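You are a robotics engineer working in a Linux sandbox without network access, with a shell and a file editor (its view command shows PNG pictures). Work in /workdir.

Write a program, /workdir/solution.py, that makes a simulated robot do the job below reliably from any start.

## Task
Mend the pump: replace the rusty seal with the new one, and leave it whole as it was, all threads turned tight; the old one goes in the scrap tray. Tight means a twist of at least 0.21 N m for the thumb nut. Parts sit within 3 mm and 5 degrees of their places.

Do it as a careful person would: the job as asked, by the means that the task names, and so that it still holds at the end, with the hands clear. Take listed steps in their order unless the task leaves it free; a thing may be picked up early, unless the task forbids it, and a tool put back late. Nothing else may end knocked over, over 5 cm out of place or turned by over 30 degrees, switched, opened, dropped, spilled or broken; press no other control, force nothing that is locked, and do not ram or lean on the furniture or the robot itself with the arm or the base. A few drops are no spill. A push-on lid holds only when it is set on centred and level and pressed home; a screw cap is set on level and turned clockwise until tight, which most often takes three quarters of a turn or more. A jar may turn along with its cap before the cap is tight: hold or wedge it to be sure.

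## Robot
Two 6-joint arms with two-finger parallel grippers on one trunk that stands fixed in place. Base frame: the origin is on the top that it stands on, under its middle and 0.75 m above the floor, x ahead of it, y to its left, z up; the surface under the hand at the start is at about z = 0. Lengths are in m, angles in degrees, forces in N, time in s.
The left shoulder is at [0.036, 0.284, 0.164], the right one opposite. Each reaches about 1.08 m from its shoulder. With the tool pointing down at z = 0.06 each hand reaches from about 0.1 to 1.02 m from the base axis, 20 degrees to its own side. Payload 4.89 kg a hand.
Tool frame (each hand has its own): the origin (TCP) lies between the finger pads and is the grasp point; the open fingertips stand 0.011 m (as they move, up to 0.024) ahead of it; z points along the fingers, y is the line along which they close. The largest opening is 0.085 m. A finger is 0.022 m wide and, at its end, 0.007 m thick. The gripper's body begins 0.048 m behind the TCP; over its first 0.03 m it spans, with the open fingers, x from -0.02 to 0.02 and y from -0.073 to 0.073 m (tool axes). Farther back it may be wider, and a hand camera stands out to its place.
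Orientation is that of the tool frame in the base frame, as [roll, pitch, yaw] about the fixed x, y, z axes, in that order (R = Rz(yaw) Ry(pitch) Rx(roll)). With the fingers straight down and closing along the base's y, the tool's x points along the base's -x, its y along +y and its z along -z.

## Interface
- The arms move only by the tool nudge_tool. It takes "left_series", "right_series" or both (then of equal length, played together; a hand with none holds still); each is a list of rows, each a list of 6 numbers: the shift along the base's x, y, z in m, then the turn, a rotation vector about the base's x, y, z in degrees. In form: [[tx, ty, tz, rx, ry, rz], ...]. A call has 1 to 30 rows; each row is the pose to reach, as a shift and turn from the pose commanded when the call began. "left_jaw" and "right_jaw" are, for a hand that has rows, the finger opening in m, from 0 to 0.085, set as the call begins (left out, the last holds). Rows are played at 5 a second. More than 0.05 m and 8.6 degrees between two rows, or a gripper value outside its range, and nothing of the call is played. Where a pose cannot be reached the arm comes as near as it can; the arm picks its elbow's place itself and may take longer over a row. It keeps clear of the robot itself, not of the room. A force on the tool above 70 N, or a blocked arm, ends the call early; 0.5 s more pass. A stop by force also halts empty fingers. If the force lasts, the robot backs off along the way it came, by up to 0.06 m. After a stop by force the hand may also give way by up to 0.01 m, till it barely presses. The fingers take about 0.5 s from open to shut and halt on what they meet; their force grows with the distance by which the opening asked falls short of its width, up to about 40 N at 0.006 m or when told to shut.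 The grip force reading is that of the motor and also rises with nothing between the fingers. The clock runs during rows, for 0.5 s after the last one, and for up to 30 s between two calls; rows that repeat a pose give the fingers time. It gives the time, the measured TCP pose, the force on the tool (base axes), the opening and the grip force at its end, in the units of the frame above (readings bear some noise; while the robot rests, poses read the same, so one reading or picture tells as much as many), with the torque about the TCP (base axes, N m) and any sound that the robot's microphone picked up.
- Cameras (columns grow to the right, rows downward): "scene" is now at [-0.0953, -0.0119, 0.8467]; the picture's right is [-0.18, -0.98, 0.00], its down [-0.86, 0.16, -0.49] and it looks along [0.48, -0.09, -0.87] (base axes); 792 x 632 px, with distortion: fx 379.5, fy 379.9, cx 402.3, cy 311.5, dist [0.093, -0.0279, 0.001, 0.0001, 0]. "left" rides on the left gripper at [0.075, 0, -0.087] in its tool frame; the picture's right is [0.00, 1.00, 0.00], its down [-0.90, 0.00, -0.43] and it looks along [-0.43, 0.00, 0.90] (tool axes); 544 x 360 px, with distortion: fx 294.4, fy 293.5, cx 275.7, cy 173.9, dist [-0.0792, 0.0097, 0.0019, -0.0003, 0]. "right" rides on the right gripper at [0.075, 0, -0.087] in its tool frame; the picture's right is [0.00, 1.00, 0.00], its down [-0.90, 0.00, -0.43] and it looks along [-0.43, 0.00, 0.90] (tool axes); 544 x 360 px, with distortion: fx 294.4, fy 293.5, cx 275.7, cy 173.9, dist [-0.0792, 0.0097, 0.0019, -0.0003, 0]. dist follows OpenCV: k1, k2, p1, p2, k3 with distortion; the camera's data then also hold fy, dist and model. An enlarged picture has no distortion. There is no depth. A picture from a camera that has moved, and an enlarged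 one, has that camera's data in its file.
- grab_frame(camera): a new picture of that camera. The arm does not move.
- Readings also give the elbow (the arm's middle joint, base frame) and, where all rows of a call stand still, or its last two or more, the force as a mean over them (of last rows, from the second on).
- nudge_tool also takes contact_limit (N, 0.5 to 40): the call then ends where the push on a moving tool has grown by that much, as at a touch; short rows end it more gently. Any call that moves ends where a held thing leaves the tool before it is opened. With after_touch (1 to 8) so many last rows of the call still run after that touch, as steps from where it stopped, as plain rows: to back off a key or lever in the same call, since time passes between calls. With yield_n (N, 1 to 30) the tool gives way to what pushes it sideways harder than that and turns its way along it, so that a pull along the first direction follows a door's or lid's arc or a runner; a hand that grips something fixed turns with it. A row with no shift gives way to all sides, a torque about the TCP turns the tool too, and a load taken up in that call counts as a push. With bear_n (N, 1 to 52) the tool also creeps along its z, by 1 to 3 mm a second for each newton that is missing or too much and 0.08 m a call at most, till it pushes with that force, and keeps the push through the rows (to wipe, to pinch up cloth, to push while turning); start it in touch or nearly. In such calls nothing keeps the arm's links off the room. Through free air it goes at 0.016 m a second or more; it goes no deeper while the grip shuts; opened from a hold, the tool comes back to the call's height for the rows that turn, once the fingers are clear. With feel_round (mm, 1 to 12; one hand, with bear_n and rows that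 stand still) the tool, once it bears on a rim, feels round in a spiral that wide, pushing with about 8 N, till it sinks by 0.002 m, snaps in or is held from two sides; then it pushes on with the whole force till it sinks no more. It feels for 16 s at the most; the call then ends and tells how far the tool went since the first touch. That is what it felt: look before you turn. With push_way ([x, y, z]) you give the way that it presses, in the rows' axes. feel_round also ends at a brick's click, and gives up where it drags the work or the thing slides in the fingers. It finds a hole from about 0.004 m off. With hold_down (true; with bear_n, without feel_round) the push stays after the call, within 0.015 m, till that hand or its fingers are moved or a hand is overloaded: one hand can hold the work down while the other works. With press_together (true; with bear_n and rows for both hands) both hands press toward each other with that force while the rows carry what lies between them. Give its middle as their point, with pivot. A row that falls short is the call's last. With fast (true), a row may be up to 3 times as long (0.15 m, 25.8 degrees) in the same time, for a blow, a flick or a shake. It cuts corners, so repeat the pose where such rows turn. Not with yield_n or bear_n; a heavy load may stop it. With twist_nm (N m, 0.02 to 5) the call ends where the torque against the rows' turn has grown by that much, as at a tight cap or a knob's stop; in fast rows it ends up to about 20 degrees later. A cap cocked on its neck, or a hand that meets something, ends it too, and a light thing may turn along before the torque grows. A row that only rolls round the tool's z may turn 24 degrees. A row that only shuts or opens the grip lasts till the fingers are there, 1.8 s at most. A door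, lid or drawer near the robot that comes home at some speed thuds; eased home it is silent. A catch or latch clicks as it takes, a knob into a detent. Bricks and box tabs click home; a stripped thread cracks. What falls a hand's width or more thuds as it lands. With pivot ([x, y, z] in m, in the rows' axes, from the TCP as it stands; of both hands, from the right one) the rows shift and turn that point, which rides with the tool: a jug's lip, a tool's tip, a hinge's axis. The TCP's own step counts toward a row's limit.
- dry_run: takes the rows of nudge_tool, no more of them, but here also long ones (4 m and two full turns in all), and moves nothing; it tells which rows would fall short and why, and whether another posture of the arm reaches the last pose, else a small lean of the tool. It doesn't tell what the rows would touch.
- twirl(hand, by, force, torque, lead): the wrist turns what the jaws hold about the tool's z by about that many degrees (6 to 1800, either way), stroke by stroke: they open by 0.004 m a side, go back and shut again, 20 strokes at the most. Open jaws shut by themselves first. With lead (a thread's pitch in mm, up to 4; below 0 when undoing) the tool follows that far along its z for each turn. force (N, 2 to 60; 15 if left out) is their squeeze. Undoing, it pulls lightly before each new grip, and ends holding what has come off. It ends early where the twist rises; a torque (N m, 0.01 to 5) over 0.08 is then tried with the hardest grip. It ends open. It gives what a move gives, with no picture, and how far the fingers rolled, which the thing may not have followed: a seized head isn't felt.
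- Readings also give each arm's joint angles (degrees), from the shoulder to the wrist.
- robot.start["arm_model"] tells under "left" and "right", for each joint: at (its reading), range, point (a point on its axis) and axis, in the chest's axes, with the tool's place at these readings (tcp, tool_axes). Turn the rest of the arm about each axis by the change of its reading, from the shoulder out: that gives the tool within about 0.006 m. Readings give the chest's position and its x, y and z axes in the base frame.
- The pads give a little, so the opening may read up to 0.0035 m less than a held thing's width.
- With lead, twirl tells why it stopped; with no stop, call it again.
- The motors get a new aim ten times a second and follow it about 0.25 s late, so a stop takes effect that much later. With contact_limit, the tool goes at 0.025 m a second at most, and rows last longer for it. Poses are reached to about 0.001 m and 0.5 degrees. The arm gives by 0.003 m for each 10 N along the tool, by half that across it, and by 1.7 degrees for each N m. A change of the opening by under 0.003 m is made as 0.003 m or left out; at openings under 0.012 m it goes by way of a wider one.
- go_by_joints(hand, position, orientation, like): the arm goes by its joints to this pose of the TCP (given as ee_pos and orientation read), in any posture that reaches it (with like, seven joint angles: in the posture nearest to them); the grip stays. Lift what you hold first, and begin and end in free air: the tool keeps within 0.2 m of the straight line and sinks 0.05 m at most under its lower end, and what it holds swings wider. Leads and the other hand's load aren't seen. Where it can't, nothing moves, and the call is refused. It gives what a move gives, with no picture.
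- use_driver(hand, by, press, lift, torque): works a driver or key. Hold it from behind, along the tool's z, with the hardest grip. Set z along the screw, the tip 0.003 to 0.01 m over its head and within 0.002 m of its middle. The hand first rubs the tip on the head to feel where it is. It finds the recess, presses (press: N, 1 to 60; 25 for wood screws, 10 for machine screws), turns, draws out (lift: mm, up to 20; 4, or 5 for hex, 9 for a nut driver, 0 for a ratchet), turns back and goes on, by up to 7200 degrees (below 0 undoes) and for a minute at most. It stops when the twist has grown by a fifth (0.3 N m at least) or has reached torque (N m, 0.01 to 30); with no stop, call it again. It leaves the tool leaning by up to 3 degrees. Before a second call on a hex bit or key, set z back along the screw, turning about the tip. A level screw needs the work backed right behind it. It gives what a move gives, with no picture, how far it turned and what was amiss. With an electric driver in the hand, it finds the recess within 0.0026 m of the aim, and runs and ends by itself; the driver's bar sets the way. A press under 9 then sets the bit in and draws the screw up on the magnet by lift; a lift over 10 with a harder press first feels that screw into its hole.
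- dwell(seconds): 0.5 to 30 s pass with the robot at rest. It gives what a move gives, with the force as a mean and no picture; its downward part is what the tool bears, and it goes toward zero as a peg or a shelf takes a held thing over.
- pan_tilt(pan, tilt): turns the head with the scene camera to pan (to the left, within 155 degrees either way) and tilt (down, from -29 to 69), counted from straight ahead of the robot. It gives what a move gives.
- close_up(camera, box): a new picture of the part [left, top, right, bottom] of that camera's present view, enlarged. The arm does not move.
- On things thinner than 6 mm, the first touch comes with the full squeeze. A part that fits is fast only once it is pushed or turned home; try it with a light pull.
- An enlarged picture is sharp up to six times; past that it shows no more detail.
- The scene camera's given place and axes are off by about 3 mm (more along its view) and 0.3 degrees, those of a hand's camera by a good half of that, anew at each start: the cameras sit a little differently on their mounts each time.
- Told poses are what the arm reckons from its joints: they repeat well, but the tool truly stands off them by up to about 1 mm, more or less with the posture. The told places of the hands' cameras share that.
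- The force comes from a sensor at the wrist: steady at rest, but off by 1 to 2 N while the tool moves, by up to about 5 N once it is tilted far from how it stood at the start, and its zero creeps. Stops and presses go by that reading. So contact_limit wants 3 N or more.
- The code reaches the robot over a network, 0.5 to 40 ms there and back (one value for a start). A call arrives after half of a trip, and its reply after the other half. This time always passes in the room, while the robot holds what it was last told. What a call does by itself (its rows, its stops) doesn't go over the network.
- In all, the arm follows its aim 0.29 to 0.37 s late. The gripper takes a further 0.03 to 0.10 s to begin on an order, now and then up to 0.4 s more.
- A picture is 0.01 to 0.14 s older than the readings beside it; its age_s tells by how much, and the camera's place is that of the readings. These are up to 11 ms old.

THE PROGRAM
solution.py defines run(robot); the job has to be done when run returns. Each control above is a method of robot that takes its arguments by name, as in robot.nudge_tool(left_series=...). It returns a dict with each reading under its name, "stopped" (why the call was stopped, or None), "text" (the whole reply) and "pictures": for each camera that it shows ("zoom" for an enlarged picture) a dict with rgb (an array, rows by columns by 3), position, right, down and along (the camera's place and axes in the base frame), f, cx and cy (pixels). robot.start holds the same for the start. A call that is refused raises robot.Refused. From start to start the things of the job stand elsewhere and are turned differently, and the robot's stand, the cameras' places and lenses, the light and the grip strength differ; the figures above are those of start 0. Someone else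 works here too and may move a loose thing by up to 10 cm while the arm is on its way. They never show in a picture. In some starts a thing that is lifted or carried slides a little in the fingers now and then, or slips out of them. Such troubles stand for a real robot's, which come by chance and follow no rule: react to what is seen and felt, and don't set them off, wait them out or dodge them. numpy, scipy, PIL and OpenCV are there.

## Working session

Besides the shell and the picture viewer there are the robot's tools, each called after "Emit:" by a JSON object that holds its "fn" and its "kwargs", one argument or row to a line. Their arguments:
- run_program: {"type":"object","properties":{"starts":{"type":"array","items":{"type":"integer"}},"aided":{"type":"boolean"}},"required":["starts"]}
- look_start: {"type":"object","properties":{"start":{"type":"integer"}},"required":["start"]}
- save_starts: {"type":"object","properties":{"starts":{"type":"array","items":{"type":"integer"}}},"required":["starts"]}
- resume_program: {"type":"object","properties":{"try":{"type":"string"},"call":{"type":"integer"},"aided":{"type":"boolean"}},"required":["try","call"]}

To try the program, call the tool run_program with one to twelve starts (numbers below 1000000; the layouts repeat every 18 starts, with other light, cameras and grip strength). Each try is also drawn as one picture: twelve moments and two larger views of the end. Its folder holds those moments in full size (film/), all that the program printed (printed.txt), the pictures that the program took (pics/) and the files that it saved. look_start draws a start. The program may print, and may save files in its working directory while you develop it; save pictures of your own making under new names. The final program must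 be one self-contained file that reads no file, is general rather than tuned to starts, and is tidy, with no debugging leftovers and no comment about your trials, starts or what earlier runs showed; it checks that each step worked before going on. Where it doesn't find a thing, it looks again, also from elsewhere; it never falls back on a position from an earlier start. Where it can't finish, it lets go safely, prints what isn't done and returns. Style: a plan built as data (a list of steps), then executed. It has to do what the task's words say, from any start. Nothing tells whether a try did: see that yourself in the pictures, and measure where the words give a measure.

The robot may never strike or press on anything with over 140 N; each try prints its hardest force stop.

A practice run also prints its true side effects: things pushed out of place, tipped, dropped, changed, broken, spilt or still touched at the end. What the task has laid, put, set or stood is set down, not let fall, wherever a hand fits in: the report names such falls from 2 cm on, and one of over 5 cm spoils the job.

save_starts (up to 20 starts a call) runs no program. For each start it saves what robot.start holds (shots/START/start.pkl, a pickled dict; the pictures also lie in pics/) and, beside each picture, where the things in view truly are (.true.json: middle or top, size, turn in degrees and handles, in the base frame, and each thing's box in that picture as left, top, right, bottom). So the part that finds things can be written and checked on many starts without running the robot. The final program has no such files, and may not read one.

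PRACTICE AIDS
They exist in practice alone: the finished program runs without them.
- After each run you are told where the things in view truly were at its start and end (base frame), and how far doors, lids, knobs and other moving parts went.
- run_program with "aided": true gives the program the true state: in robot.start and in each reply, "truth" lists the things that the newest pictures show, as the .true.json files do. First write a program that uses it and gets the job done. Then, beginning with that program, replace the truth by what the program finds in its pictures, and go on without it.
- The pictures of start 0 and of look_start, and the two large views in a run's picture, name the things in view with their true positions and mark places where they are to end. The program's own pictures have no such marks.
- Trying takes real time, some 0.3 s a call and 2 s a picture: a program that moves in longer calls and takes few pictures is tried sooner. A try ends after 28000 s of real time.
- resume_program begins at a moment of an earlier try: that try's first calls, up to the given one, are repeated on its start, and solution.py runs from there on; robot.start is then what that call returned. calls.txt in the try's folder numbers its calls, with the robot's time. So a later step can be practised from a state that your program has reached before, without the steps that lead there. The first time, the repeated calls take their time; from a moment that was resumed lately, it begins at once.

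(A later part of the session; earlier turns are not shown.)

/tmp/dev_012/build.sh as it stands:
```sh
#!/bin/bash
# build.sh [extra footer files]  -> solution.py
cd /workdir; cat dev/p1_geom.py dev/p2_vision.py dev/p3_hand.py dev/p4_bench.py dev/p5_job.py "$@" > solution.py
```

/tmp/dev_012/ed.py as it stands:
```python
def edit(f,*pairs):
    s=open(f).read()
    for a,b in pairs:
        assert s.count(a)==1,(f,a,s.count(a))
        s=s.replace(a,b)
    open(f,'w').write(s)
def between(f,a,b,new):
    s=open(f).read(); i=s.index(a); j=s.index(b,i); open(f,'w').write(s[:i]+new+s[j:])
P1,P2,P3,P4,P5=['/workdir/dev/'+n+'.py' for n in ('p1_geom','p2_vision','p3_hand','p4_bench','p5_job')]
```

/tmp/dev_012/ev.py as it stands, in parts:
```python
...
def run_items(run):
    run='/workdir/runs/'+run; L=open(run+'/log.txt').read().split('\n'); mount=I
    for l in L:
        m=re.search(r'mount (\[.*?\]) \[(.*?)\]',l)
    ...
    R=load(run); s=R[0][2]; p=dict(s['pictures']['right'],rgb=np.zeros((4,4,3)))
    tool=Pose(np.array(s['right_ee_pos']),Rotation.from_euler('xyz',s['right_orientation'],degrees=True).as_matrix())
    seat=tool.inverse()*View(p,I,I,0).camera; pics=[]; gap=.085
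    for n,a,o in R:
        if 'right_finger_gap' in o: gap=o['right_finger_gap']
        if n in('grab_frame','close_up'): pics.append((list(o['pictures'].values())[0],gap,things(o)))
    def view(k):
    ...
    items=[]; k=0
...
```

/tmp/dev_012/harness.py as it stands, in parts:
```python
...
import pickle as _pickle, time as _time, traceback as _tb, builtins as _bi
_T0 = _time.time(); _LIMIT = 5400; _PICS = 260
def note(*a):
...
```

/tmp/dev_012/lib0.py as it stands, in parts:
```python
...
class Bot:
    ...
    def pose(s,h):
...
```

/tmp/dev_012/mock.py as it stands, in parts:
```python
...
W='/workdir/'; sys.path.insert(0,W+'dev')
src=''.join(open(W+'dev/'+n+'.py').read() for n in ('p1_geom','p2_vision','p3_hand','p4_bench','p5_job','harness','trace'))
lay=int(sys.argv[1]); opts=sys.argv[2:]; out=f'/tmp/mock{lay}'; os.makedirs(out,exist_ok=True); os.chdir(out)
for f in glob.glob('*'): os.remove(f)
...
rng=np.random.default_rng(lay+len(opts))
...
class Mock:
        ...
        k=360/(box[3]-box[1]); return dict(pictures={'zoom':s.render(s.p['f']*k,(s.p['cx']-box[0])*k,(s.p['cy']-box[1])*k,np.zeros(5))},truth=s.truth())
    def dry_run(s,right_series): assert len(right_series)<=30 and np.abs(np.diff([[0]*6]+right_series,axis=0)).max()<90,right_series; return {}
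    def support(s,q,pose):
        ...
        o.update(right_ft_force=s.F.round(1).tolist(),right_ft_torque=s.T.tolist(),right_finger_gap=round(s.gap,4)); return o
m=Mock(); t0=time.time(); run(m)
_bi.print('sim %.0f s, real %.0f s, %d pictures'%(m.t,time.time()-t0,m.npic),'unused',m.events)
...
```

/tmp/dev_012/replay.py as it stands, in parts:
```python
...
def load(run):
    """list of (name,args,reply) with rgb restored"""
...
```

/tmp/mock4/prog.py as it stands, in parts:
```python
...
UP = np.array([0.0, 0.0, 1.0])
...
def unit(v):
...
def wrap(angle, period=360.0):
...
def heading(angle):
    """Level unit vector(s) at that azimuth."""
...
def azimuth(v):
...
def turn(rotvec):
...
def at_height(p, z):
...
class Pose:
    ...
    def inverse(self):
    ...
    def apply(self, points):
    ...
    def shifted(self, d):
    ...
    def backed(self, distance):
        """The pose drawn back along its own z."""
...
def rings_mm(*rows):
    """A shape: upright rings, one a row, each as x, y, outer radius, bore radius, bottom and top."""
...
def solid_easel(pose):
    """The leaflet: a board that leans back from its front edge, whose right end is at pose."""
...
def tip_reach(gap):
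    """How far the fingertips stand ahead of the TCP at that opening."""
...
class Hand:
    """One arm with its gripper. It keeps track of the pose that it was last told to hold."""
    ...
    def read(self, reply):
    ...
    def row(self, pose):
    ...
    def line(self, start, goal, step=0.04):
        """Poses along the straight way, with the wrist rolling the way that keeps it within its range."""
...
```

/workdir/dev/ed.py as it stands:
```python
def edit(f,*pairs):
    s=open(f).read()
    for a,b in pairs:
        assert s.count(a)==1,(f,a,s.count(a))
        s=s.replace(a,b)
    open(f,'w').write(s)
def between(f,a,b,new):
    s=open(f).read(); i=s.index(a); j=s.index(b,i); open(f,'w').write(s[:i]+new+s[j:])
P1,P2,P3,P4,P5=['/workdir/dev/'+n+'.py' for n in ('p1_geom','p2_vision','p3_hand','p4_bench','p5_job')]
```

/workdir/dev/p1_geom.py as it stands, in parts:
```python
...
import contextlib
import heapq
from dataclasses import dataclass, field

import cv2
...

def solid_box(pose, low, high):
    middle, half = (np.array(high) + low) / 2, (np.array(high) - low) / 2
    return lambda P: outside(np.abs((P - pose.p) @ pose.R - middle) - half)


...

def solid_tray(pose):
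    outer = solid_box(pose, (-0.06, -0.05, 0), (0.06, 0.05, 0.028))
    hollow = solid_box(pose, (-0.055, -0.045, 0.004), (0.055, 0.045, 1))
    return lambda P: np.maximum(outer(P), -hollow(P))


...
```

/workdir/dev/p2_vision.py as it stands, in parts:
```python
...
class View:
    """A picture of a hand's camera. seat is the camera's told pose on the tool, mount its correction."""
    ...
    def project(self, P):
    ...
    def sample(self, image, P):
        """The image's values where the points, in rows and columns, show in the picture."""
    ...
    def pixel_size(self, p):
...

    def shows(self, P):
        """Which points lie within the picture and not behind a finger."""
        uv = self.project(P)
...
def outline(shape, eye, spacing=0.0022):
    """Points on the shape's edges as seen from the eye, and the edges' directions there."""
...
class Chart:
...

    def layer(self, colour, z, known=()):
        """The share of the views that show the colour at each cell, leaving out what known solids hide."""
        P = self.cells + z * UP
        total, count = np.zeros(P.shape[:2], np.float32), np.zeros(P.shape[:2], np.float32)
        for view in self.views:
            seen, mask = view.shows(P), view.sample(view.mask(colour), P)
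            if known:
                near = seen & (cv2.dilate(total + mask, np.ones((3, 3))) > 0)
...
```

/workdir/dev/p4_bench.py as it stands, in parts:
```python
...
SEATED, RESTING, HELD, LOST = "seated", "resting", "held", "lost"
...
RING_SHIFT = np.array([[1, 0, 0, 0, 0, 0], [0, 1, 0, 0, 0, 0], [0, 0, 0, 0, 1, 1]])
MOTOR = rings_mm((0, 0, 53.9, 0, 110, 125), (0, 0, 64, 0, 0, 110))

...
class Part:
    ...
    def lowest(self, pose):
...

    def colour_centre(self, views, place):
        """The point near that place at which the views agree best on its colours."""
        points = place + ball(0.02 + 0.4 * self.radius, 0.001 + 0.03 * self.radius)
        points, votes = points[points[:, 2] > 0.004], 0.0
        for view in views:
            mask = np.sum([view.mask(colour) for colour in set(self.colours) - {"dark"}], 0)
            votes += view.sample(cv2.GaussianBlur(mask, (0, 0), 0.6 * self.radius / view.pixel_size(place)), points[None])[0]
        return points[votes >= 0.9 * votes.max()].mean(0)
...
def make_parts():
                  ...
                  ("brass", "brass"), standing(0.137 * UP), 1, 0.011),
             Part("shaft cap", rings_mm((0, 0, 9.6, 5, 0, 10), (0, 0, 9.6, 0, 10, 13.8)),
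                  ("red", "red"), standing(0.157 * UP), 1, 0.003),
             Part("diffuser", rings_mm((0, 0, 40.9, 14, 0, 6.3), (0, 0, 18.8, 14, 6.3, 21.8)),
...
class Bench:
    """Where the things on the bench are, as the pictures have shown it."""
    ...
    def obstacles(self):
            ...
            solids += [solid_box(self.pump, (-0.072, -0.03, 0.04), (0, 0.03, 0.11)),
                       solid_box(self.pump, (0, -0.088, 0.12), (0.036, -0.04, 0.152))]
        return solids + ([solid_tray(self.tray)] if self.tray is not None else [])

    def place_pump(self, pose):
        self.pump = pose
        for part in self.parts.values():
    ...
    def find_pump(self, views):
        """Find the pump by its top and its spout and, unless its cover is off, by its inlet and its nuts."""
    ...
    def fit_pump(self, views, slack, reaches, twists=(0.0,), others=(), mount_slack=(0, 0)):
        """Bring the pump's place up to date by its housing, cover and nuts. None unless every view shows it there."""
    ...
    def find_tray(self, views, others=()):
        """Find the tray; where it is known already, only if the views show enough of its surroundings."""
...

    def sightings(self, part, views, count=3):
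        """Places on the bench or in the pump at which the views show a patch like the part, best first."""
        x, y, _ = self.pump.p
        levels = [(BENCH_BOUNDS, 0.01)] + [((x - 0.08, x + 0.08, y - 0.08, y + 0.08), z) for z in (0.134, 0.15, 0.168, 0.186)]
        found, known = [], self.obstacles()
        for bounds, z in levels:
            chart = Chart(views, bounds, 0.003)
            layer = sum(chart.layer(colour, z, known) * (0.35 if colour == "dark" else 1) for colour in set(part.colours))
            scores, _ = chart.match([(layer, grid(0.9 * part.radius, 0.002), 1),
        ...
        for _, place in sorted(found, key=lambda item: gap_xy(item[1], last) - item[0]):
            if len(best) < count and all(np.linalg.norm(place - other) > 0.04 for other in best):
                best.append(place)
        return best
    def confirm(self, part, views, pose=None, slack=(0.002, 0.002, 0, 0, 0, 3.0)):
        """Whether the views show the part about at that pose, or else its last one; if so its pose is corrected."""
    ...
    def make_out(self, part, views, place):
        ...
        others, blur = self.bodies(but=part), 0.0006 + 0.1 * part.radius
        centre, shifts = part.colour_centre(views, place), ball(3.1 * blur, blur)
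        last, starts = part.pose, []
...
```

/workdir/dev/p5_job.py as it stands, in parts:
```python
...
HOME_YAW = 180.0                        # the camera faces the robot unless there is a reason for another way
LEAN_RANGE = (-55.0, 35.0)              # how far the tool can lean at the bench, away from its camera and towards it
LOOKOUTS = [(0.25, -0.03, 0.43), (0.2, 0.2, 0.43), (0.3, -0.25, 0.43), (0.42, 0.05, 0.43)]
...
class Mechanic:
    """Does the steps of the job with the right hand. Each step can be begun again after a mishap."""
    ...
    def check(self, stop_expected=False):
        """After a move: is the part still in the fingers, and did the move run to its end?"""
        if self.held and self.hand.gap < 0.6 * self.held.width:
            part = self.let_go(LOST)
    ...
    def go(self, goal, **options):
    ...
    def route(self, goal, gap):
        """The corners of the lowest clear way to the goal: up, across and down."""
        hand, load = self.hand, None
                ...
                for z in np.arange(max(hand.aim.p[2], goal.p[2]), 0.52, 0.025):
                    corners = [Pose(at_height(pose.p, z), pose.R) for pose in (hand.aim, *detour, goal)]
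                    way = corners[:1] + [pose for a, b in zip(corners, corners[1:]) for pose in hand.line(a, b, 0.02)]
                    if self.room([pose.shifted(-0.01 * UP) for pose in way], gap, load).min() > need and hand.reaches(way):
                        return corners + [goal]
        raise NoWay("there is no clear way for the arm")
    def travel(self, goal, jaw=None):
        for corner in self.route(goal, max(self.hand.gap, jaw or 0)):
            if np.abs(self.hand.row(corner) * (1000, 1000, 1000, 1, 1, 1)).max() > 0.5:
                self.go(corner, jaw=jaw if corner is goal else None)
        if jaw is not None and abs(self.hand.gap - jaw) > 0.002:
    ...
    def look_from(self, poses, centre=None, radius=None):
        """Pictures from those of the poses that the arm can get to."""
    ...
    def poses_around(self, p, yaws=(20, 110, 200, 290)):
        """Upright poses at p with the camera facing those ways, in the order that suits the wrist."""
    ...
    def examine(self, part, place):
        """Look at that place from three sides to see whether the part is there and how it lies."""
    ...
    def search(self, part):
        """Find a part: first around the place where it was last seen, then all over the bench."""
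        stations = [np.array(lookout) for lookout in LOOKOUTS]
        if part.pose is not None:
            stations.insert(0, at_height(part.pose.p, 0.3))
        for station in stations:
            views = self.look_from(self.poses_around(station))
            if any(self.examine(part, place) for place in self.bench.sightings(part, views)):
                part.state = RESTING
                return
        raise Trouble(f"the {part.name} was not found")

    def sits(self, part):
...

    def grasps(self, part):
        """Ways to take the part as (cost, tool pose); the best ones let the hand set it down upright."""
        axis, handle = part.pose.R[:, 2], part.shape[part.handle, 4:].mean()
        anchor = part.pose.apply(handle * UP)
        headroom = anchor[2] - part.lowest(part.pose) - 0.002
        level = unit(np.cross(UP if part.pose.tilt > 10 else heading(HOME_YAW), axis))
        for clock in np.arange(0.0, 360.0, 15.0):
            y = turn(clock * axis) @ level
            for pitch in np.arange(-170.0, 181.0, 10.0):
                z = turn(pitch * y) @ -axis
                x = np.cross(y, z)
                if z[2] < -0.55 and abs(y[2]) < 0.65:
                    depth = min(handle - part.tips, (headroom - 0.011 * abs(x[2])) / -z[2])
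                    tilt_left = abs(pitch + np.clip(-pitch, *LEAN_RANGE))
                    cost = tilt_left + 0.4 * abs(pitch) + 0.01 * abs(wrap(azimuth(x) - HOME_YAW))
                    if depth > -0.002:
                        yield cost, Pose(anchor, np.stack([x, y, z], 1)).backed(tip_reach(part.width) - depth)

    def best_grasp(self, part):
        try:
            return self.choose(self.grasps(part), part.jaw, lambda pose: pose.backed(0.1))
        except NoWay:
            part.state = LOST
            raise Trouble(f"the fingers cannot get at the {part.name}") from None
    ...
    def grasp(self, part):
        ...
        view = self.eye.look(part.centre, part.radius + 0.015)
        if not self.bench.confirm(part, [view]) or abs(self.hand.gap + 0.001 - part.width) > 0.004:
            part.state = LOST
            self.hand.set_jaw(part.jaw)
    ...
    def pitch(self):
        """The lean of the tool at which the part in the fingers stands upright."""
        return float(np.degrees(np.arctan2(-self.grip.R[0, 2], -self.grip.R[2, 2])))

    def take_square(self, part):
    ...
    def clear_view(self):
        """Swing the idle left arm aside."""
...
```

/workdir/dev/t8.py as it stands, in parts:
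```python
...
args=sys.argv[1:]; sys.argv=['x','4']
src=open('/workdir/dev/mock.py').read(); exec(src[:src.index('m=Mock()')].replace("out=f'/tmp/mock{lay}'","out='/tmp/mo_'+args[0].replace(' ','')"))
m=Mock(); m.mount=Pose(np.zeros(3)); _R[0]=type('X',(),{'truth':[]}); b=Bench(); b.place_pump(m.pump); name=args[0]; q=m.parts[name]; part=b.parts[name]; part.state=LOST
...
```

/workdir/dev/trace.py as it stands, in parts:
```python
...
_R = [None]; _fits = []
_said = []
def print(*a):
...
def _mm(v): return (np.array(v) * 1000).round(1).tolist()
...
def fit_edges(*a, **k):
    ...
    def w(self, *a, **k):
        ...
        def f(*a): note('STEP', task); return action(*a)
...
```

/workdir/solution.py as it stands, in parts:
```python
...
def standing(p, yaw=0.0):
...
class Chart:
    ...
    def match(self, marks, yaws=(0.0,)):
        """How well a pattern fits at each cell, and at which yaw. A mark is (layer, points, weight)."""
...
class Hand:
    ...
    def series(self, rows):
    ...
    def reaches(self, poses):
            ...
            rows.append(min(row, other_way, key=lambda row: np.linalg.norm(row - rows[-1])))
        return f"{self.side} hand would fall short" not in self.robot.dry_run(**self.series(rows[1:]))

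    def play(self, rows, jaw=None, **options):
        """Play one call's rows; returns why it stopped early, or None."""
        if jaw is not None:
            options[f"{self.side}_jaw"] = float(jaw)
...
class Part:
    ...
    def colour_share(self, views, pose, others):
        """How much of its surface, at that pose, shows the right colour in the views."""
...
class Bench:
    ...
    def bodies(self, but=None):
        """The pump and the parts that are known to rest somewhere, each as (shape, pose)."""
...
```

```bash
cd /workdir; grep -v "^  #" /tmp/mock2/log.txt | awk '/MOCK drop/{on=1} on' | head -40 | cut -c1-170
```

```text
MOCK drop [ 0.15768782 -0.00210733  0.01364978]
PRINT screw nut 1 tight: the nut 1 slipped out of the fingers
   pump True [195.0, 100.0] yaw -0.01 share 0.69 worst 0.68 n 1882 views 2 
STEP screw nut 1 tight
   sightings nut 1 [[227.5, 24.5, 168.0], [128.5, -95.5, 10.0], [170.5, -122.5, 10.0]]
   chose [189.9, 24.5, 271.4] yaw 180 lean 20 dry 160
   chose [246.3, -8.1, 271.4] yaw -60 lean 20 dry 163
   chose [230.8, 62.0, 271.4] yaw 85 lean 20 dry 166
   confirm nut 1 False [217.0, 33.3, 149.6] tilt 49.5 yaw 148.3 share 0.22 n 343 col 0.90 TRUE [0.1501, -0.0, 0.0136] tilt 90 yaw 75
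   chose [90.9, -95.5, 113.4] yaw 180 lean 20 dry 169
   chose [147.3, -128.1, 113.4] yaw -60 lean 20 dry 172
   chose [133.6, -37.6, 169.7] yaw 85 lean 20 dry 175
   confirm nut 1 False [134.8, -96.2, 7.7] tilt 48.7 yaw 141.8 share 0.20 n 332 col 0.99 TRUE [0.1501, -0.0, 0.0136] tilt 90 yaw 75
   chose [132.9, -122.5, 113.4] yaw 180 lean 20 dry 178
   chose [189.3, -155.1, 113.4] yaw -60 lean 20 dry 181
   chose [156.3, -147.2, 116.3] yaw 60 lean 15 dry 184
   confirm nut 1 False [164.2, -118.3, 11.4] tilt 50.9 yaw 129.9 share 0.18 n 340 col 0.99 TRUE [0.1501, -0.0, 0.0136] tilt 90 yaw 75
   sightings nut 1 [[215.5, 30.5, 168.0], [146.5, 3.5, 10.0], [128.5, -92.5, 10.0]]
   chose [177.9, 30.5, 271.4] yaw 180 lean 20 dry 195
   chose [234.3, -2.1, 271.4] yaw -60 lean 20 dry 198
   chose [218.8, 68.0, 271.4] yaw 85 lean 20 dry 201
   confirm nut 1 False [208.7, 15.9, 144.9] tilt 60.0 yaw 158.9 share 0.20 n 354 col 0.98 TRUE [0.1501, -0.0, 0.0136] tilt 90 yaw 75
   chose [112.4, -12.4, 113.4] yaw -155 lean 20 dry 204
   chose [175.6, -46.9, 169.7] yaw -60 lean 20 dry 207
   chose [146.5, 3.5, 120.0] yaw 35 lean 0 dry 210
   confirm nut 1 False [165.9, -9.0, 10.4] tilt 75.7 yaw 106.4 share 0.29 n 368 col 0.91 TRUE [0.1501, -0.0, 0.0136] tilt 90 yaw 75
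   chose [90.9, -92.5, 113.4] yaw 180 lean 20 dry 213
   chose [147.3, -125.1, 113.4] yaw -60 lean 20 dry 216
   chose [133.6, -34.6, 169.7] yaw 85 lean 20 dry 219
   confirm nut 1 False [125.8, -91.0, 12.3] tilt 49.1 yaw 137.3 share 0.23 n 357 col 0.99 TRUE [0.1501, -0.0, 0.0136] tilt 90 yaw 75
   sightings nut 1 [[215.5, 39.5, 168.0], [146.5, 30.5, 134.0], [131.5, -98.5, 10.0]]
   chose [177.9, 39.5, 271.4] yaw 180 lean 20 dry 230
   chose [234.3, 6.9, 271.4] yaw -60 lean 20 dry 233
   chose [218.8, 77.0, 271.4] yaw 85 lean 20 dry 236
   confirm nut 1 False [214.6, 27.6, 153.8] tilt 62.6 yaw 125.5 share 0.23 n 352 col 0.88 TRUE [0.1501, -0.0, 0.0136] tilt 90 yaw 75
   chose [108.9, 30.5, 237.4] yaw 180 lean 20 dry 239
   chose [165.3, -2.1, 237.4] yaw -60 lean 20 dry 242
   chose [177.3, 52.1, 237.4] yaw 35 lean 20 dry 245
   confirm nut 1 False [159.0, 27.6, 147.3] tilt 55.1 yaw 143.0 share 0.14 n 227 col 0.17 TRUE [0.1501, -0.0, 0.0136] tilt 90 yaw 75
   chose [93.9, -98.5, 113.4] yaw 180 lean 20 dry 248
```

```bash
cd /workdir; cat > /tmp/e4.py <<'EOF'
exec(open('/workdir/dev/ed.py').read())
edit(P1,('''def solid_box(pose, low, high):
''','''def corners(low, high):
    return np.array(list(itertools.product(*zip(low, high))), float)


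def solid_box(pose, low, high):
'''),('import heapq\n','import heapq\nimport itertools\n'),
('''    outer = solid_box(pose, (-0.06, -0.05, 0), (0.06, 0.05, 0.028))
''','''    outer = solid_box(pose, *TRAY)
'''),
('''def solid_tray(pose):
''','''TRAY = (-0.06, -0.05, 0), (0.06, 0.05, 0.028)


def solid_tray(pose):
'''))
edit(P2,('''    def shows(self, P):
''','''    def apart_from(self, things, margin=0.004):
        """A mask of the picture without the things, each given by points on its hull."""
        mask = np.ones(self.image.shape[:2], np.float32)
        for points in things:
            hull = cv2.convexHull(np.rint(self.project(points)).astype(np.int32))
            cv2.fillConvexPoly(mask, hull, 0)
            cv2.polylines(mask, [hull], True, 0, 1 + int(2 * margin / self.pixel_size(points.mean(0))))
        return mask

    def shows(self, P):
'''),
('''    def layer(self, colour, z, known=()):
        """The share of the views that show the colour at each cell, leaving out what known solids hide."""
''','''    def layer(self, colour, z, known=(), alike=()):
        """The share of the views that show the colour at each cell.

        A view does not count where known solids hide the cell, or where it shows one of the things alike.
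        """
'''),
('''            seen, mask = view.shows(P), view.sample(view.mask(colour), P)
''','''            seen, mask = view.shows(P) & (view.sample(view.apart_from(alike), P) > 0.5), view.sample(view.mask(colour), P)
'''))
edit(P4,('''MOTOR = rings_mm(''','''SPOUT = (0, -0.088, 0.12), (0.036, -0.04, 0.152)
MOTOR = rings_mm('''),
('solid_box(self.pump, (0, -0.088, 0.12), (0.036, -0.04, 0.152))]','solid_box(self.pump, *SPOUT)]'),
('''    def colour_centre(self, views, place):
        """The point near that place at which the views agree best on its colours."""
''','''    def colour_centre(self, views, place, alike):
        """The point near that place at which the views agree best on its colours, apart from things alike."""
'''),
('''            mask = np.sum([view.mask(colour) for colour in set(self.colours) - {"dark"}], 0)
''','''            mask = view.apart_from(alike) * sum(view.mask(colour) for colour in set(self.colours) - {"dark"})
'''),
('part.colour_centre(views, place), ball','part.colour_centre(views, place, self.alike(part)), ball'),
('''    def place_pump(self, pose):
''','''    def alike(self, part):
        """The hulls of the known things that could be taken for the part: much on the bench is of brass."""
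        if "brass" not in part.colours:
            return []
        return [self.tray.apply(corners(*TRAY)), self.pump.apply(corners(*SPOUT))] + [
            other.pose.apply(outline(other.shape[np.array(other.colours) == "brass"], UP)[0]) for other in self.parts.values()
            if other is not part and other.state in (SEATED, RESTING) and "brass" in other.colours]

    def place_pump(self, pose):
'''),
('''    def sightings(self, part, views, count=3):
        """Places on the bench or in the pump at which the views show a patch like the part, best first."""
''','''    def sightings(self, part, views, tried=(), count=3):
        """Untried places, on the bench or in the pump, at which the views show a patch like the part; likeliest first."""
'''),
('found, known = [], self.obstacles()','found, known, alike = [], self.obstacles(), self.alike(part)'),
('chart.layer(colour, z, known) *','chart.layer(colour, z, known, alike) *'),
('''            if len(best) < count and all(np.linalg.norm(place - other) > 0.04 for other in best):
''','''            if len(best) < count and all(np.linalg.norm(place - other) > 0.025 for other in [*best, *tried]):
'''))
edit(P5,('''        for station in stations:
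            views = self.look_from(self.poses_around(station))
            if any(self.examine(part, place) for place in self.bench.sightings(part, views)):
                part.state = RESTING
                return
''','''        for station in stations:
            for place in self.bench.sightings(part, self.look_from(self.poses_around(station)), tried):
                if self.examine(part, place):
                    part.state = RESTING
                    return
                tried.append(place)
'''),('stations = [np.array(lookout) for lookout in LOOKOUTS]','stations, tried = list(LOOKOUTS), []'),
('''corners = [Pose(at_height(pose.p, z), pose.R) for pose in (hand.aim, *detour, goal)]
                    way = corners[:1] + [pose for a, b in zip(corners, corners[1:]) for pose in hand.line(a, b, 0.02)]''','''bends = [Pose(at_height(pose.p, z), pose.R) for pose in (hand.aim, *detour, goal)]
                    way = bends[:1] + [pose for a, b in zip(bends, bends[1:]) for pose in hand.line(a, b, 0.02)]'''),
('return corners + [goal]','return bends + [goal]'),('"""The corners of the lowest','"""The bends of the lowest'),
('''        for corner in self.route(goal, max(self.hand.gap, jaw or 0)):
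            if np.abs(self.hand.row(corner) * (1000, 1000, 1000, 1, 1, 1)).max() > 0.5:
                self.go(corner, jaw=jaw if corner is goal else None)''','''        for bend in self.route(goal, max(self.hand.gap, jaw or 0)):
            if np.abs(self.hand.row(bend) * (1000, 1000, 1000, 1, 1, 1)).max() > 0.5:
                self.go(bend, jaw=jaw if bend is goal else None)'''))
EOF
python /tmp/e4.py; sed -i 's/_LIMIT = 5400; _PICS = 260/_LIMIT = 11000; _PICS = 520/' dev/harness.py
(python dev/mock.py 4 "drop:shaft cap:2=(0.3,0.05,0,180)" "drop:nut 3:1=(0.165,0.075,0.1612,90)" "drop:impeller:2=(0.35,0.1,0,180)" > /tmp/a.txt 2>&1 &  python dev/mock.py 2  "drop:nut 1:1=(0.15,0.0,0,90)"  >/tmp/b.txt 2>&1; wait); cat /tmp/a.txt /tmp/b.txt | cut -c1-420;  grep -v "^  #" /tmp/mock2/log.txt | awk '/MOCK drop/{on=1} on' | head -20 | cut -c1-170
```

```text
fit the impeller: the impeller slipped out of the fingers
fit the impeller: the fingers cannot get at the impeller
meError('dev: same trouble thrice')
                            ^^^^^^^^^^^^^^^^^^^^^^^^^^^^^^^^^^^^^^^^^^^^^^
RuntimeError: dev: same trouble thrice

sim 681 s, real 45 s, 115 pictures unused {'drop:shaft cap:2': '(0.3,0.05,0,180)', 'drop:nut 3:1': '(0.165,0.075,0.1612,90)'}
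rusty seal [15.0, -330.0, -121.0] False | new seal [0.1, -0.0, 0.0] False | impeller [155.0, 0.0, -117.4] False | shaft cap [151.1, -310.0, -157.0] False | diffuser [135.0, -110.0, -147.0] False | cover [295.0, -158.0, -154.0] False | nut 1 [112.9, -198.0, -161.0] False | nut 2 [157.9, -299.7, -161.0] False | nut 3 [230.0, -208.3, -161.0] False
screw nut 1 tight: the nut 1 slipped out of the fingers
screw nut 1 tight: the fingers cannot get at the nut 1
meError('dev: same trouble thrice')
                            ^^^^^^^^^^^^^^^^^^^^^^^^^^^^^^^^^^^^^^^^^^^^^^
RuntimeError: dev: same trouble thrice

sim 799 s, real 55 s, 143 pictures unused {}
rusty seal [-29.0, -182.0, -121.0] False | new seal [0.0, -0.0, 0.0] False | impeller [-0.1, -0.1, 0.0] False | shaft cap [-0.0, -0.0, 0.0] True | diffuser [-0.0, -0.1, 0.0] False | cover [-0.1, 0.0, 0.0] False | nut 1 [-100.7, -95.1, -147.4] False | nut 2 [158.0, -299.7, -161.0] False | nut 3 [229.9, -208.3, -161.0] False
MOCK drop [0.15629082 0.00489582 0.01364681]
PRINT screw nut 1 tight: the nut 1 slipped out of the fingers
   pump True [194.9, 100.0] yaw -0.01 share 0.69 worst 0.69 n 1898 views 2 
STEP screw nut 1 tight
   sightings nut 1 [[140.5, 6.5, 10.0]]
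   chose [106.4, -9.4, 113.4] yaw -155 lean 20 dry 150
   chose [169.6, -43.9, 169.7] yaw -60 lean 20 dry 153
   chose [140.5, 6.5, 120.0] yaw 35 lean 0 dry 156
   confirm nut 1 True [156.3, 4.9, 13.6] tilt 89.8 yaw 127.9 share 0.67 n 364 col 0.92 TRUE [0.1501, 0.0001, 0.0136] tilt 90 yaw -52
PRINT screw nut 1 tight: the fingers cannot get at the nut 1
   pump True [194.9, 100.0] yaw -0.01 share 0.69 worst 0.68 n 1897 views 2 
STEP screw nut 1 tight
   sightings nut 1 [[146.5, 0.5, 10.0]]
   chose [112.4, -15.4, 113.4] yaw -155 lean 20 dry 171
   chose [165.3, -32.1, 113.4] yaw -60 lean 20 dry 174
   chose [146.5, 0.5, 120.0] yaw 35 lean 0 dry 177
   confirm nut 1 True [156.3, 4.9, 13.6] tilt 89.8 yaw 127.8 share 0.61 n 361 col 0.99 TRUE [0.1501, 0.0001, 0.0136] tilt 90 yaw -52
PRINT screw nut 1 tight: the fingers cannot get at the nut 1
   pump True [194.9, 100.0] yaw -0.01 share 0.68 worst 0.68 n 1897 views 2 
STEP screw nut 1 tight
```

```bash
cd /workdir; cat > /tmp/e5.py <<'EOF'
exec(open('/workdir/dev/ed.py').read())
between(P5,'    def grasps(self','    def best_grasp','''    def grasps(self, part):
        """Ways to take the part as (cost, tool pose).

        The best ones let the hand set it down upright; one that lies in a tight place may be taken by its faces.
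        """
        axis, handle = part.pose.R[:, 2], part.shape[part.handle, 4:].mean()
        level = unit(np.cross(UP if part.pose.tilt > 10 else heading(HOME_YAW), axis))
        holds = [(turn(clock * axis) @ level, -axis, handle, 0) for clock in np.arange(0.0, 360.0, 15.0)]
        holds += [(side * axis, np.cross(level, axis), part.height / 2, 300) for side in (-1, 1)]
        for y, ahead, height, extra in holds:
            anchor = part.pose.apply(height * UP)
            headroom = anchor[2] - part.lowest(part.pose) - 0.002
            for pitch in np.arange(-170.0, 181.0, 10.0):
                z = turn(pitch * y) @ ahead
                x = np.cross(y, z)
                if z[2] < -0.55 and abs(y[2]) < 0.65:
                    depth = min(handle - part.tips, (headroom - 0.011 * abs(x[2])) / -z[2])
                    tilt_left = abs(pitch + np.clip(-pitch, *LEAN_RANGE))
                    cost = extra + tilt_left + 0.4 * abs(pitch) + 0.01 * abs(wrap(azimuth(x) - HOME_YAW))
                    if depth > -0.002:
                        yield cost, Pose(anchor, np.stack([x, y, z], 1)).backed(tip_reach(part.width) - depth)

''')
edit(P5,('self.hand.gap < 0.6 * self.held.width','self.hand.gap < 0.007'),
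('''        if not self.bench.confirm(part, [view]) or abs(self.hand.gap + 0.001 - part.width) > 0.004:
''','''        span = part.height if abs(view.tool.R[:, 1] @ part.pose.R[:, 2]) > 0.7 else part.width
        if not self.bench.confirm(part, [view]) or abs(self.hand.gap + 0.001 - span) > 0.004:
'''),
('''        """The lean of the tool at which the part in the fingers stands upright."""
        return float(np.degrees(np.arctan2(-self.grip.R[0, 2], -self.grip.R[2, 2])))
''','''        """The lean of the tool at which the part in the fingers stands upright; none if it is held by its faces."""
        x, y, z = self.grip.R[:, 2]
        return float(np.degrees(np.arctan2(-x, -z))) if abs(y) < 0.7 else 0.0
'''))
EOF
python /tmp/e5.py
cat > dev/t9.py <<'EOF'
# where can a lying nut be grasped?  t9.py layout tilt
import sys
args=sys.argv[1:]; sys.argv=['x',args[0]]
src=open('/workdir/dev/mock.py').read(); exec(src[:src.index('m=Mock()')].replace("out=f'/tmp/mock{lay}'","out='/tmp/mo_t9'+args[1]"))
m=Mock(); M=Mechanic(m); _R[0]=type('X',(),{'truth':[],'dry':0}); b=M.bench; b.place_pump(m.pump); b.tray=m.tray; M.clear_view(); b.backdrop=[solid_easel(m.leaf)]
part=b.parts['nut 1']; part.state=RESTING; rng=np.random.default_rng(0)
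for x in np.arange(0.36,-0.03,-0.035):
    row=''
    for y in np.arange(0.3,-0.2,-0.03):
        R=turn(float(args[1])*heading(rng.uniform(0,360))); part.pose=Pose(np.array([x,y,0])-R@part.middle,R); part.pose=part.pose.shifted(-part.lowest(part.pose)*UP); part.state=LOST
        if min(s(np.array([[x,y,0.01]]))[0] for s in b.obstacles())<0.014: row+='# '; continue
        part.state=RESTING
        try: g=M.best_grasp(part); row+='f ' if abs(g.R[:,1]@R[:,2])>0.7 else '. '
        except Trouble: row+='X '
    _bi.print('%5.2f'%x,row)
EOF
time (python dev/t9.py 2 90 > /tmp/a.txt & python dev/t9.py 0 90 > /tmp/b.txt; wait); paste /tmp/a.txt /tmp/b.txt
```

```text
 0.36 # # # # # # . . . . . . . . . . . 	 0.36 # # # # # # # # . . . . . . . . . 
 0.32 # # # # # # f . . . . . . . . . . 	 0.32 # # # # # # # # . . . . . . . . . 
 0.29 . . . . f . X f . . . . . . . . . 	 0.29 # # # # # # # # . . . . . . . . . 
 0.25 . . . . X X # # # f . f # . . . . 	 0.25 # # # # # X . . . . . . . . . . . 
 0.22 . . . f X # # # # # . # # # X . . 	 0.22 . . . . f X # # . . . . . . . . # 
 0.18 . . . . X # # # # # X # # # # # . 	 0.18 . . . . X # # # # X . . . . . . # 
 0.15 . . . . f # # # # X # # # # # # . 	 0.15 . . . . X # # # # # X . . . . . # 
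 0.11 . . . . . X X X X X X X # # # X . 	 0.11 . . . f . # # # # # f . . . . f # 
 0.08 . . . . . . . . X X X f f X f . . 	 0.08 . . . . . . # # # X X f f . . . X 
 0.04 . . . . . . . . X # # # f . . . . 	 0.04 . . . . . f X f X # # # f . . . . 
 0.01 . . . . . . . . # # # # # . . . . 	 0.01 . . . . . . . X # # # # # . . . . 
-0.03 . . . . . . . . . # # # X . . . . 	-0.03 . . . . . . . . . # # # X . . . . 
real	0m44.961s
user	1m22.876s
sys	0m0.120s
```

```bash
cd /workdir; cat > dev/t10.py <<'EOF'
# survey replay on the first ten pictures of runs
exec(open('/workdir/dev/ev.py').read())
import os
for run in sys.argv[1:]:
    run=os.path.basename(run); R=load('/workdir/runs/'+run); s=R[0][2]; p=dict(s['pictures']['right'],rgb=np.zeros((4,4,3)))
    tool=Pose(np.array(s['right_ee_pos']),Rotation.from_euler('xyz',s['right_orientation'],degrees=True).as_matrix()); seat=tool.inverse()*View(p,I,I,0).camera
    pics=[(n,list(o['pictures'].values())[0]) for n,a,o in R if n in('grab_frame','close_up')]
    k=[n for n,_ in pics].index('close_up'); V=[View(rgb(p),seat,I,0.085) for n,p in pics[:k+6]]; views,close=V[:k],V[k:]
    b=Bench(); out=[b.find_pump(views),b.find_tray(views)]; f=b.fit_pump(views,0.004,(8,6,4,3,2)); w=lambda f:f and (round(f.share,2),round(f.worst,2)); out.append(w(f))
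    for reaches in ((5,4,3,2,1.2),(2,1.2,0.7,0.5,0.4)):
        out.append(w(b.fit_pump(close+views,0.003,reaches,mount_slack=(0.002,0.2)))); out.append(w(b.fit_pump(close,0.002,(4,2,1.2,0.7,0.5,0.4),(0,-4,4,-8,8))))
    print(run,k,out,(b.pump.p*1000).round(1)[:2],round(b.pump.yaw,2))
EOF
(python dev/t10.py runs/011_* > /tmp/a.txt 2>&1 & python dev/t10.py runs/012_* > /tmp/b.txt 2>&1; wait); cat /tmp/a.txt /tmp/b.txt
cat > /tmp/t.py <<'EOF'
exec(open('/workdir/dev/ev.py').read())
for run,ks in (('012_start14',(72,73,74,75)),('012_start14',(85,86,87,88)),('012_start2',(108,109,110,111))):
    view,items=run_items(run); b=Bench(); b.parts['cover'].state=RESTING
    print(run,b.find_pump([view(k) for k in ks]),b.pump and (b.pump.p,b.pump.yaw))
EOF
python /tmp/t.py
```

```text
011_start0 4 [True, True, (0.62, 0.55), (0.82, 0.68), (0.74, 0.71), (0.73, 0.68), (0.75, 0.72)] [145.3  99.1] -0.18
011_start11 4 [True, True, (0.75, 0.71), (0.84, 0.73), (0.76, 0.74), (0.76, 0.72), (0.77, 0.75)] [144.9  49.6] 0.01
011_start14 4 [True, True, (0.57, 0.48), (0.83, 0.73), (0.74, 0.69), (0.75, 0.69), (0.74, 0.7)] [1.446e+02 1.000e-01] 0.13
011_start16 4 [True, True, (0.48, 0.39), (0.84, 0.71), (0.76, 0.73), (0.76, 0.7), (0.76, 0.74)] [194.9  50.2] 0.02
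011_start19 4 [True, True, None, (0.84, 0.68), (0.77, 0.76), (0.76, 0.71), (0.77, 0.76)] [195.4  50.5] 0.08
011_start2 4 [True, True, (0.55, 0.43), (0.83, 0.69), (0.75, 0.7), (0.74, 0.69), (0.75, 0.7)] [195. 100.] 0.05
011_start3 4 [True, True, (0.62, 0.56), (0.81, 0.67), (0.73, 0.7), (0.72, 0.67), (0.73, 0.7)] [194.2 149.8] -0.04
011_start30 4 [True, True, (0.49, 0.45), (0.82, 0.66), (0.75, 0.72), (0.74, 0.68), (0.75, 0.73)] [194.9 100.1] 0.01
011_start33 4 [True, True, (0.62, 0.58), (0.82, 0.66), (0.75, 0.72), (0.73, 0.66), (0.75, 0.72)] [195.3 150. ] 0.12
011_start4 4 [True, True, (0.55, 0.44), (0.84, 0.72), (0.77, 0.72), (0.77, 0.72), (0.77, 0.74)] [194.8  99.6] -0.12
011_start5 4 [True, True, (0.61, 0.53), (0.84, 0.71), (0.76, 0.73), (0.75, 0.71), (0.76, 0.73)] [195.  100.3] 0.06
011_start7 4 [True, True, (0.62, 0.6), (0.83, 0.71), (0.74, 0.7), (0.75, 0.71), (0.75, 0.72)] [195.   99.8] 0.08
012_start0 4 [True, True, (0.61, 0.56), (0.83, 0.71), (0.75, 0.71), (0.74, 0.7), (0.75, 0.73)] [145.3  99.2] -0.13
012_start11 4 [True, True, (0.75, 0.72), (0.84, 0.73), (0.76, 0.7), (0.76, 0.72), (0.77, 0.73)] [144.9  49.6] 0.01
012_start14 4 [True, True, (0.58, 0.5), (0.84, 0.74), (0.75, 0.71), (0.75, 0.71), (0.76, 0.72)] [144.6   0. ] 0.13
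012_start2 4 [True, True, (0.57, 0.46), (0.82, 0.68), (0.74, 0.66), (0.74, 0.69), (0.75, 0.7)] [195.   99.9] 0.02
012_start21 4 [True, True, (0.49, 0.37), (0.83, 0.69), (0.76, 0.73), (0.74, 0.69), (0.75, 0.72)] [194.7 149.6] -0.06
012_start5 4 [True, True, (0.61, 0.54), (0.84, 0.72), (0.76, 0.72), (0.76, 0.72), (0.76, 0.72)] [195.  100.2] -0.02
012_start14 True (array([ 0.142, -0.002,  0.   ]), 0.0)
012_start14 True (array([ 0.142, -0.002,  0.   ]), 0.0)
012_start2 False None
```

```bash
cd /workdir; cat > dev/inject.py <<'EOF'


# ---- practice drops (development only): the fingers are opened for a moment while a part is carried
_INJ = dict(left=None, count=0, rng=None, skipped=[])
_lift = Mechanic.lift
def _lift2(self):
    rng = _INJ['rng'] = _INJ['rng'] or np.random.default_rng(int(np.asarray(self.hand.robot.start['pictures']['right']['rgb']).sum()))
    high = self.hand.aim.p[2] > 0.1
    if _INJ['count'] < 5 and rng.random() < (0.42 if high else 0.2):
        _INJ['left'] = rng.uniform(0.018, 0.05) if rng.random() < 0.6 else rng.uniform(0.05, 0.3)
    return _lift(self)
Mechanic.lift = _lift2
_play = Hand.play
def _play2(self, rows, jaw=None, **options):
    m = _R[-1]
    if not m.held: _INJ['left'] = None
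    if _INJ['left'] is not None:
        way = np.cumsum(np.linalg.norm(np.diff(np.array([np.zeros(6)] + list(rows))[:, :3], axis=0), axis=1))
        if way[-1] >= _INJ['left']:
            k = int(np.searchsorted(way, _INJ['left'])); _INJ['left'] = None; _INJ['count'] += 1
            _play(self, rows[:k + 1], jaw, **options)
            note('INJECT drop', m.held.name, _mm((self.pose * m.grip).p))
            _play(self, [np.zeros(6)], min(self.gap + 0.012, 0.085)); _play(self, [np.zeros(6)], 0.0)
            self.stopped = 'practice drop'
            return self.stopped
        _INJ['left'] -= way[-1]
    return _play(self, rows, jaw, **options)
Hand.play = _play2
def print(*a):
    note('PRINT', *a)
    if a not in _said and 'slipped' not in a[0]: _bi.print(a[0][:90])
    _said.append(a)
_make_plan2 = make_plan
def make_plan(m):
    def tolerant(task, action):
        fails = []
        def f(*a):
            if any(p in _INJ['skipped'] for p in a): return
            try: return action(*a)
            except Trouble as e:
                if 'slipped' not in str(e): fails.append(e)
                if len(fails) < 3 and 'not found' not in str(e): raise
                print('SKIP ' + task + ': ' + str(e)); _INJ['skipped'] += a
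                if len(_INJ['skipped']) > 2 or not a or m.held: raise RuntimeError('dev: gave up')
        return f
    return [(t, tolerant(t, a), p) for t, a, p in _make_plan2(m)]
EOF
sed -i "s/'p5_job','harness','trace'))/'p5_job','harness','trace')+(('inject',) if os.environ.get('INJ') else ()))/" dev/mock.py; sed -i 's/_LIMIT = 11000/_LIMIT = 9000/' dev/harness.py
(INJ=1 python dev/mock.py 3 > /tmp/a.txt 2>&1 &  python dev/mock.py 2  "drop:nut 1:1=(0.3,0.05,0,90)" "drop:shaft cap:2=(0.3,-0.05,0,180)" "drop:new seal:1=(0.22,0.21,0,90)" >/tmp/b.txt 2>&1; wait); cat /tmp/a.txt /tmp/b.txt | cut -c1-420; grep INJECT /tmp/mock3/log.txt; grep -v "^  #" /tmp/mock2/log.txt | awk '/MOCK drop/{on=1} on' | grep -E "chose|grasped|MOCK|PRINT" | head -40 | cut -c1-100
```

```text
SKIP unscrew nut 2: the nut 2 was not found
take out the diffuser: the diffuser is not where it was
71032], [-0.073766, -0.571195, 0.313764, 165.172652, -268.187875, 138.101111], [-0.075185, -0.582179, 0.313764, 112.293028, -214.765765, 236.983876]]

sim 626 s, real 55 s, 105 pictures unused {}
rusty seal [0.0, 0.0, 0.0] False | new seal [149.0, 58.0, -125.0] False | impeller [0.0, 0.0, 0.0] False | shaft cap [0.0, 0.0, 0.0] True | diffuser [0.0, 0.0, 0.0] False | cover [-0.0, -0.0, 0.0] False | nut 1 [113.0, -248.0, -161.0] False | nut 2 [271.0, -405.6, -161.0] False | nut 3 [158.0, -242.3, -161.0] False
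fit the new seal: the new seal slipped out of the fingers
press on the shaft cap: the shaft cap slipped out of the fingers
screw nut 1 tight: the nut 1 slipped out of the fingers
The pump is mended.
sim 1306 s, real 57 s, 220 pictures unused {}
rusty seal [-29.0, -182.0, -121.0] False | new seal [0.0, -0.0, 0.0] False | impeller [-0.1, -0.0, 0.0] False | shaft cap [-0.0, -0.0, 0.0] True | diffuser [-0.1, 0.0, 0.0] False | cover [-0.1, 0.0, 0.0] False | nut 1 [0.1, 0.1, 0.0] True | nut 2 [-0.0, 0.1, 0.0] True | nut 3 [0.0, 0.0, 0.0] True
INJECT drop nut 2 [164.0, 203.7, 198.8]
INJECT drop nut 2 [187.9, 150.7, 247.0]
MOCK drop [0.22018995 0.21505514 0.0128909 ]
PRINT fit the new seal: the new seal slipped out of the fingers
   chose [221.5, 207.5, 180.0] yaw 180 lean 0 dry 110
   chose [250.6, 157.1, 169.7] yaw -60 lean 20 dry 113
   chose [252.3, 229.1, 113.4] yaw 35 lean 20 dry 116
   chose [224.7, 206.9, 30.8] yaw 88 lean 15 dry 119
   grasped new seal [8.0, -0.0, 18.6] tilt 90.0
   chose [449.8, -186.0, 30.2] yaw 180 lean 35 dry 121
   chose [420.4, -186.0, 116.5] yaw 180 lean 20 dry 123
   chose [476.8, -218.6, 116.5] yaw -60 lean 20 dry 126
   chose [476.8, -153.4, 116.5] yaw 60 lean 20 dry 129
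   chose [464.1, -181.2, 30.6] yaw -3 lean 18 dry 132
   grasped new seal [-7.9, -0.0, 19.9] tilt 100.0
   chose [263.9, -154.0, 23.2] yaw 180 lean 55 dry 134
   chose [250.0, -153.9, 26.6] yaw 180 lean 0 dry 136
   grasped new seal [0.0, 0.0, 26.5] tilt 180.0
   chose [195.0, 100.0, 151.5] yaw -70 lean 0 dry 138
   chose [338.0, -234.0, 34.2] yaw 180 lean 0 dry 144
   grasped impeller [-0.1, 0.0, 34.2] tilt 180.0
   chose [194.9, 100.0, 171.2] yaw 180 lean 0 dry 146
   chose [306.0, -82.1, 26.5] yaw 180 lean 0 dry 152
   grasped shaft cap [0.0, 0.0, 26.5] tilt 180.0
   chose [195.0, 100.0, 183.5] yaw -180 lean 0 dry 154
MOCK drop [ 0.3    -0.05    0.0138]
PRINT press on the shaft cap: the shaft cap slipped out of the fingers
   chose [241.4, -50.5, 169.7] yaw 180 lean 20 dry 168
   chose [318.3, -83.1, 113.4] yaw -60 lean 20 dry 171
   chose [299.5, -50.5, 120.0] yaw 60 lean 0 dry 174
   chose [300.0, -50.0, 25.5] yaw -179 lean 0 dry 177
   grasped shaft cap [-0.0, 0.0, 11.7] tilt 0.0
   chose [322.5, -82.0, 22.5] yaw 180 lean 55 dry 179
   chose [268.4, -82.0, 114.4] yaw 180 lean 20 dry 181
   chose [324.8, -114.6, 114.4] yaw -60 lean 20 dry 184
   chose [324.8, -49.5, 114.4] yaw 60 lean 20 dry 187
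   chose [287.8, -82.0, 27.1] yaw 180 lean 40 dry 190
   grasped shaft cap [-9.2, 0.0, 30.6] tilt 130.0
   chose [359.4, -221.3, 26.7] yaw 140 lean 50 dry 192
   chose [346.1, -210.0, 26.5] yaw 180 lean 0 dry 194
   grasped shaft cap [0.0, 0.0, 26.6] tilt 180.0
   chose [195.0, 100.0, 183.6] yaw -36 lean 0 dry 196
```

```bash
cd /workdir; cat > /tmp/e6.py <<'EOF'
exec(open('/workdir/dev/ed.py').read())
edit(P4,('''rings_mm((0, 0, 9.6, 5, 0, 10), (0, 0, 9.6, 0, 10, 13.8)),
                  ("red", "red"), standing(0.157 * UP), 1, 0.003)''','''rings_mm((0, 0, 9.6, 5, 0, 13.8), (0, 0, 5, 0, 10, 13.8)),
                  ("red", "red"), standing(0.157 * UP), 0, 0.003)'''))
edit(P3,('''        return f"{self.side} hand would fall short" not in self.robot.dry_run(**self.series(rows[1:]))
''','''        try:
            return f"{self.side} hand would fall short" not in self.robot.dry_run(**self.series(rows[1:]))
        except self.robot.Refused:
            return False
'''))
edit('/workdir/dev/mock.py',(' and np.abs(np.diff([[0]*6]+right_series,axis=0)).max()<90,right_series',''))
EOF
python /tmp/e6.py
cat > /tmp/t.py <<'EOF'
exec(open('/workdir/dev/ev.py').read())
for run in ('012_start2','012_start0','012_start5','012_start11','012_start21'):
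    view,items=run_items(run); out=[]
    b=Bench(); cap=b.parts['shaft cap']
    for i,(k,l) in enumerate(items):
        m=re.match(r'   pump True (\[.*?\]) yaw (\S+)',l)
        if m: b.place_pump(standing(np.r_[np.array(eval(m[1]))/1000,0],float(m[2])))
        m=re.match(r'   confirm shaft cap True (\[.*?\])',l)
        if m:
            for n in ('nut 1','nut 2','nut 3','cover','diffuser'): b.parts[n].state=LOST
            ok=b.confirm(cap,[view(k)],standing(np.array(eval(m[1]))/1000)); f=fit_edges([view(k)],cap.shape,cap.pose,(0.0001,)*3+(.1,)*3,b.bodies(but=cap),reaches=(.5,.4))
            out.append('%s%.2f/%.2f'%('' if ok else 'NO',f.share,cap.colour_share([view(k)],cap.pose,b.bodies(but=cap))))
    print(run,*out)
EOF
python /tmp/t.py; python dev/mock.py 2 "drop:shaft cap:2=(0.3,-0.05,0,180)" "drop:nut 1:1=(0.3,0.05,0,180)" | cut -c1-400; grep -v "^  #" /tmp/mock2/log.txt | awk '/MOCK drop/{on=1} on' | grep -E "grasped (sh|nut 1)|MOCK|PRINT" | head -40 | cut -c1-100; dev/build.sh dev/harness.py dev/trace.py dev/inject.py; python -c "import ast;ast.parse(open('solution.py').read())"
```

```text
012_start2 0.67/0.98 0.67/0.96 0.59/0.91 0.72/0.90 0.72/0.92 0.70/0.91 0.68/0.92 0.64/0.89 0.69/0.87 0.73/0.90
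012_start0 0.66/0.91 0.62/0.92 0.67/0.89 0.73/0.87 0.70/0.90 0.68/0.90 0.69/0.89 0.66/0.87 0.71/0.87 0.74/0.89
012_start5 0.68/0.92 0.70/0.95 0.66/0.87 0.74/0.87 0.71/0.90 0.71/0.91 0.71/0.90 0.67/0.87 0.70/0.87 0.75/0.90
012_start11 0.67/0.92 0.69/0.95 0.65/0.89 0.71/0.87 0.72/0.91 0.68/0.91 0.68/0.92 0.63/0.87 0.71/0.87 0.76/0.92
012_start21 0.66/0.92 0.67/0.94 0.65/0.88 0.72/0.87 0.70/0.91 0.69/0.92 0.69/0.91 0.67/0.90 0.65/0.93 0.78/0.91
screw nut 1 tight: the nut 1 slipped out of the fingers
screw nut 1 tight: the nut 1 was not found
meError('dev: same trouble thrice')
                            ^^^^^^^^^^^^^^^^^^^^^^^^^^^^^^^^^^^^^^^^^^^^^^
RuntimeError: dev: same trouble thrice

sim 738 s, real 49 s, 131 pictures unused {'drop:shaft cap:2': '(0.3,-0.05,0,180)'}
rusty seal [-29.0, -182.0, -121.0] False | new seal [0.0, 0.0, 0.0] False | impeller [-0.1, -0.0, 0.0] False | shaft cap [0.1, -0.0, 0.0] True | diffuser [-0.1, 0.0, 0.0] False | cover [-0.1, 0.0, 0.0] False | nut 1 [89.0, -174.0, -147.4] False | nut 2 [157.9, -299.7, -161.0] False | nut 3 [229.9, -208.3, -161.0] False
MOCK drop [0.3    0.05   0.0157]
PRINT screw nut 1 tight: the nut 1 slipped out of the fingers
   grasped nut 1 [-3.5, -0.0, 13.7] tilt 20.0
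PRINT screw nut 1 tight: the nut 1 was not found
PRINT screw nut 1 tight: the nut 1 was not found
PRINT screw nut 1 tight: the nut 1 was not found
```

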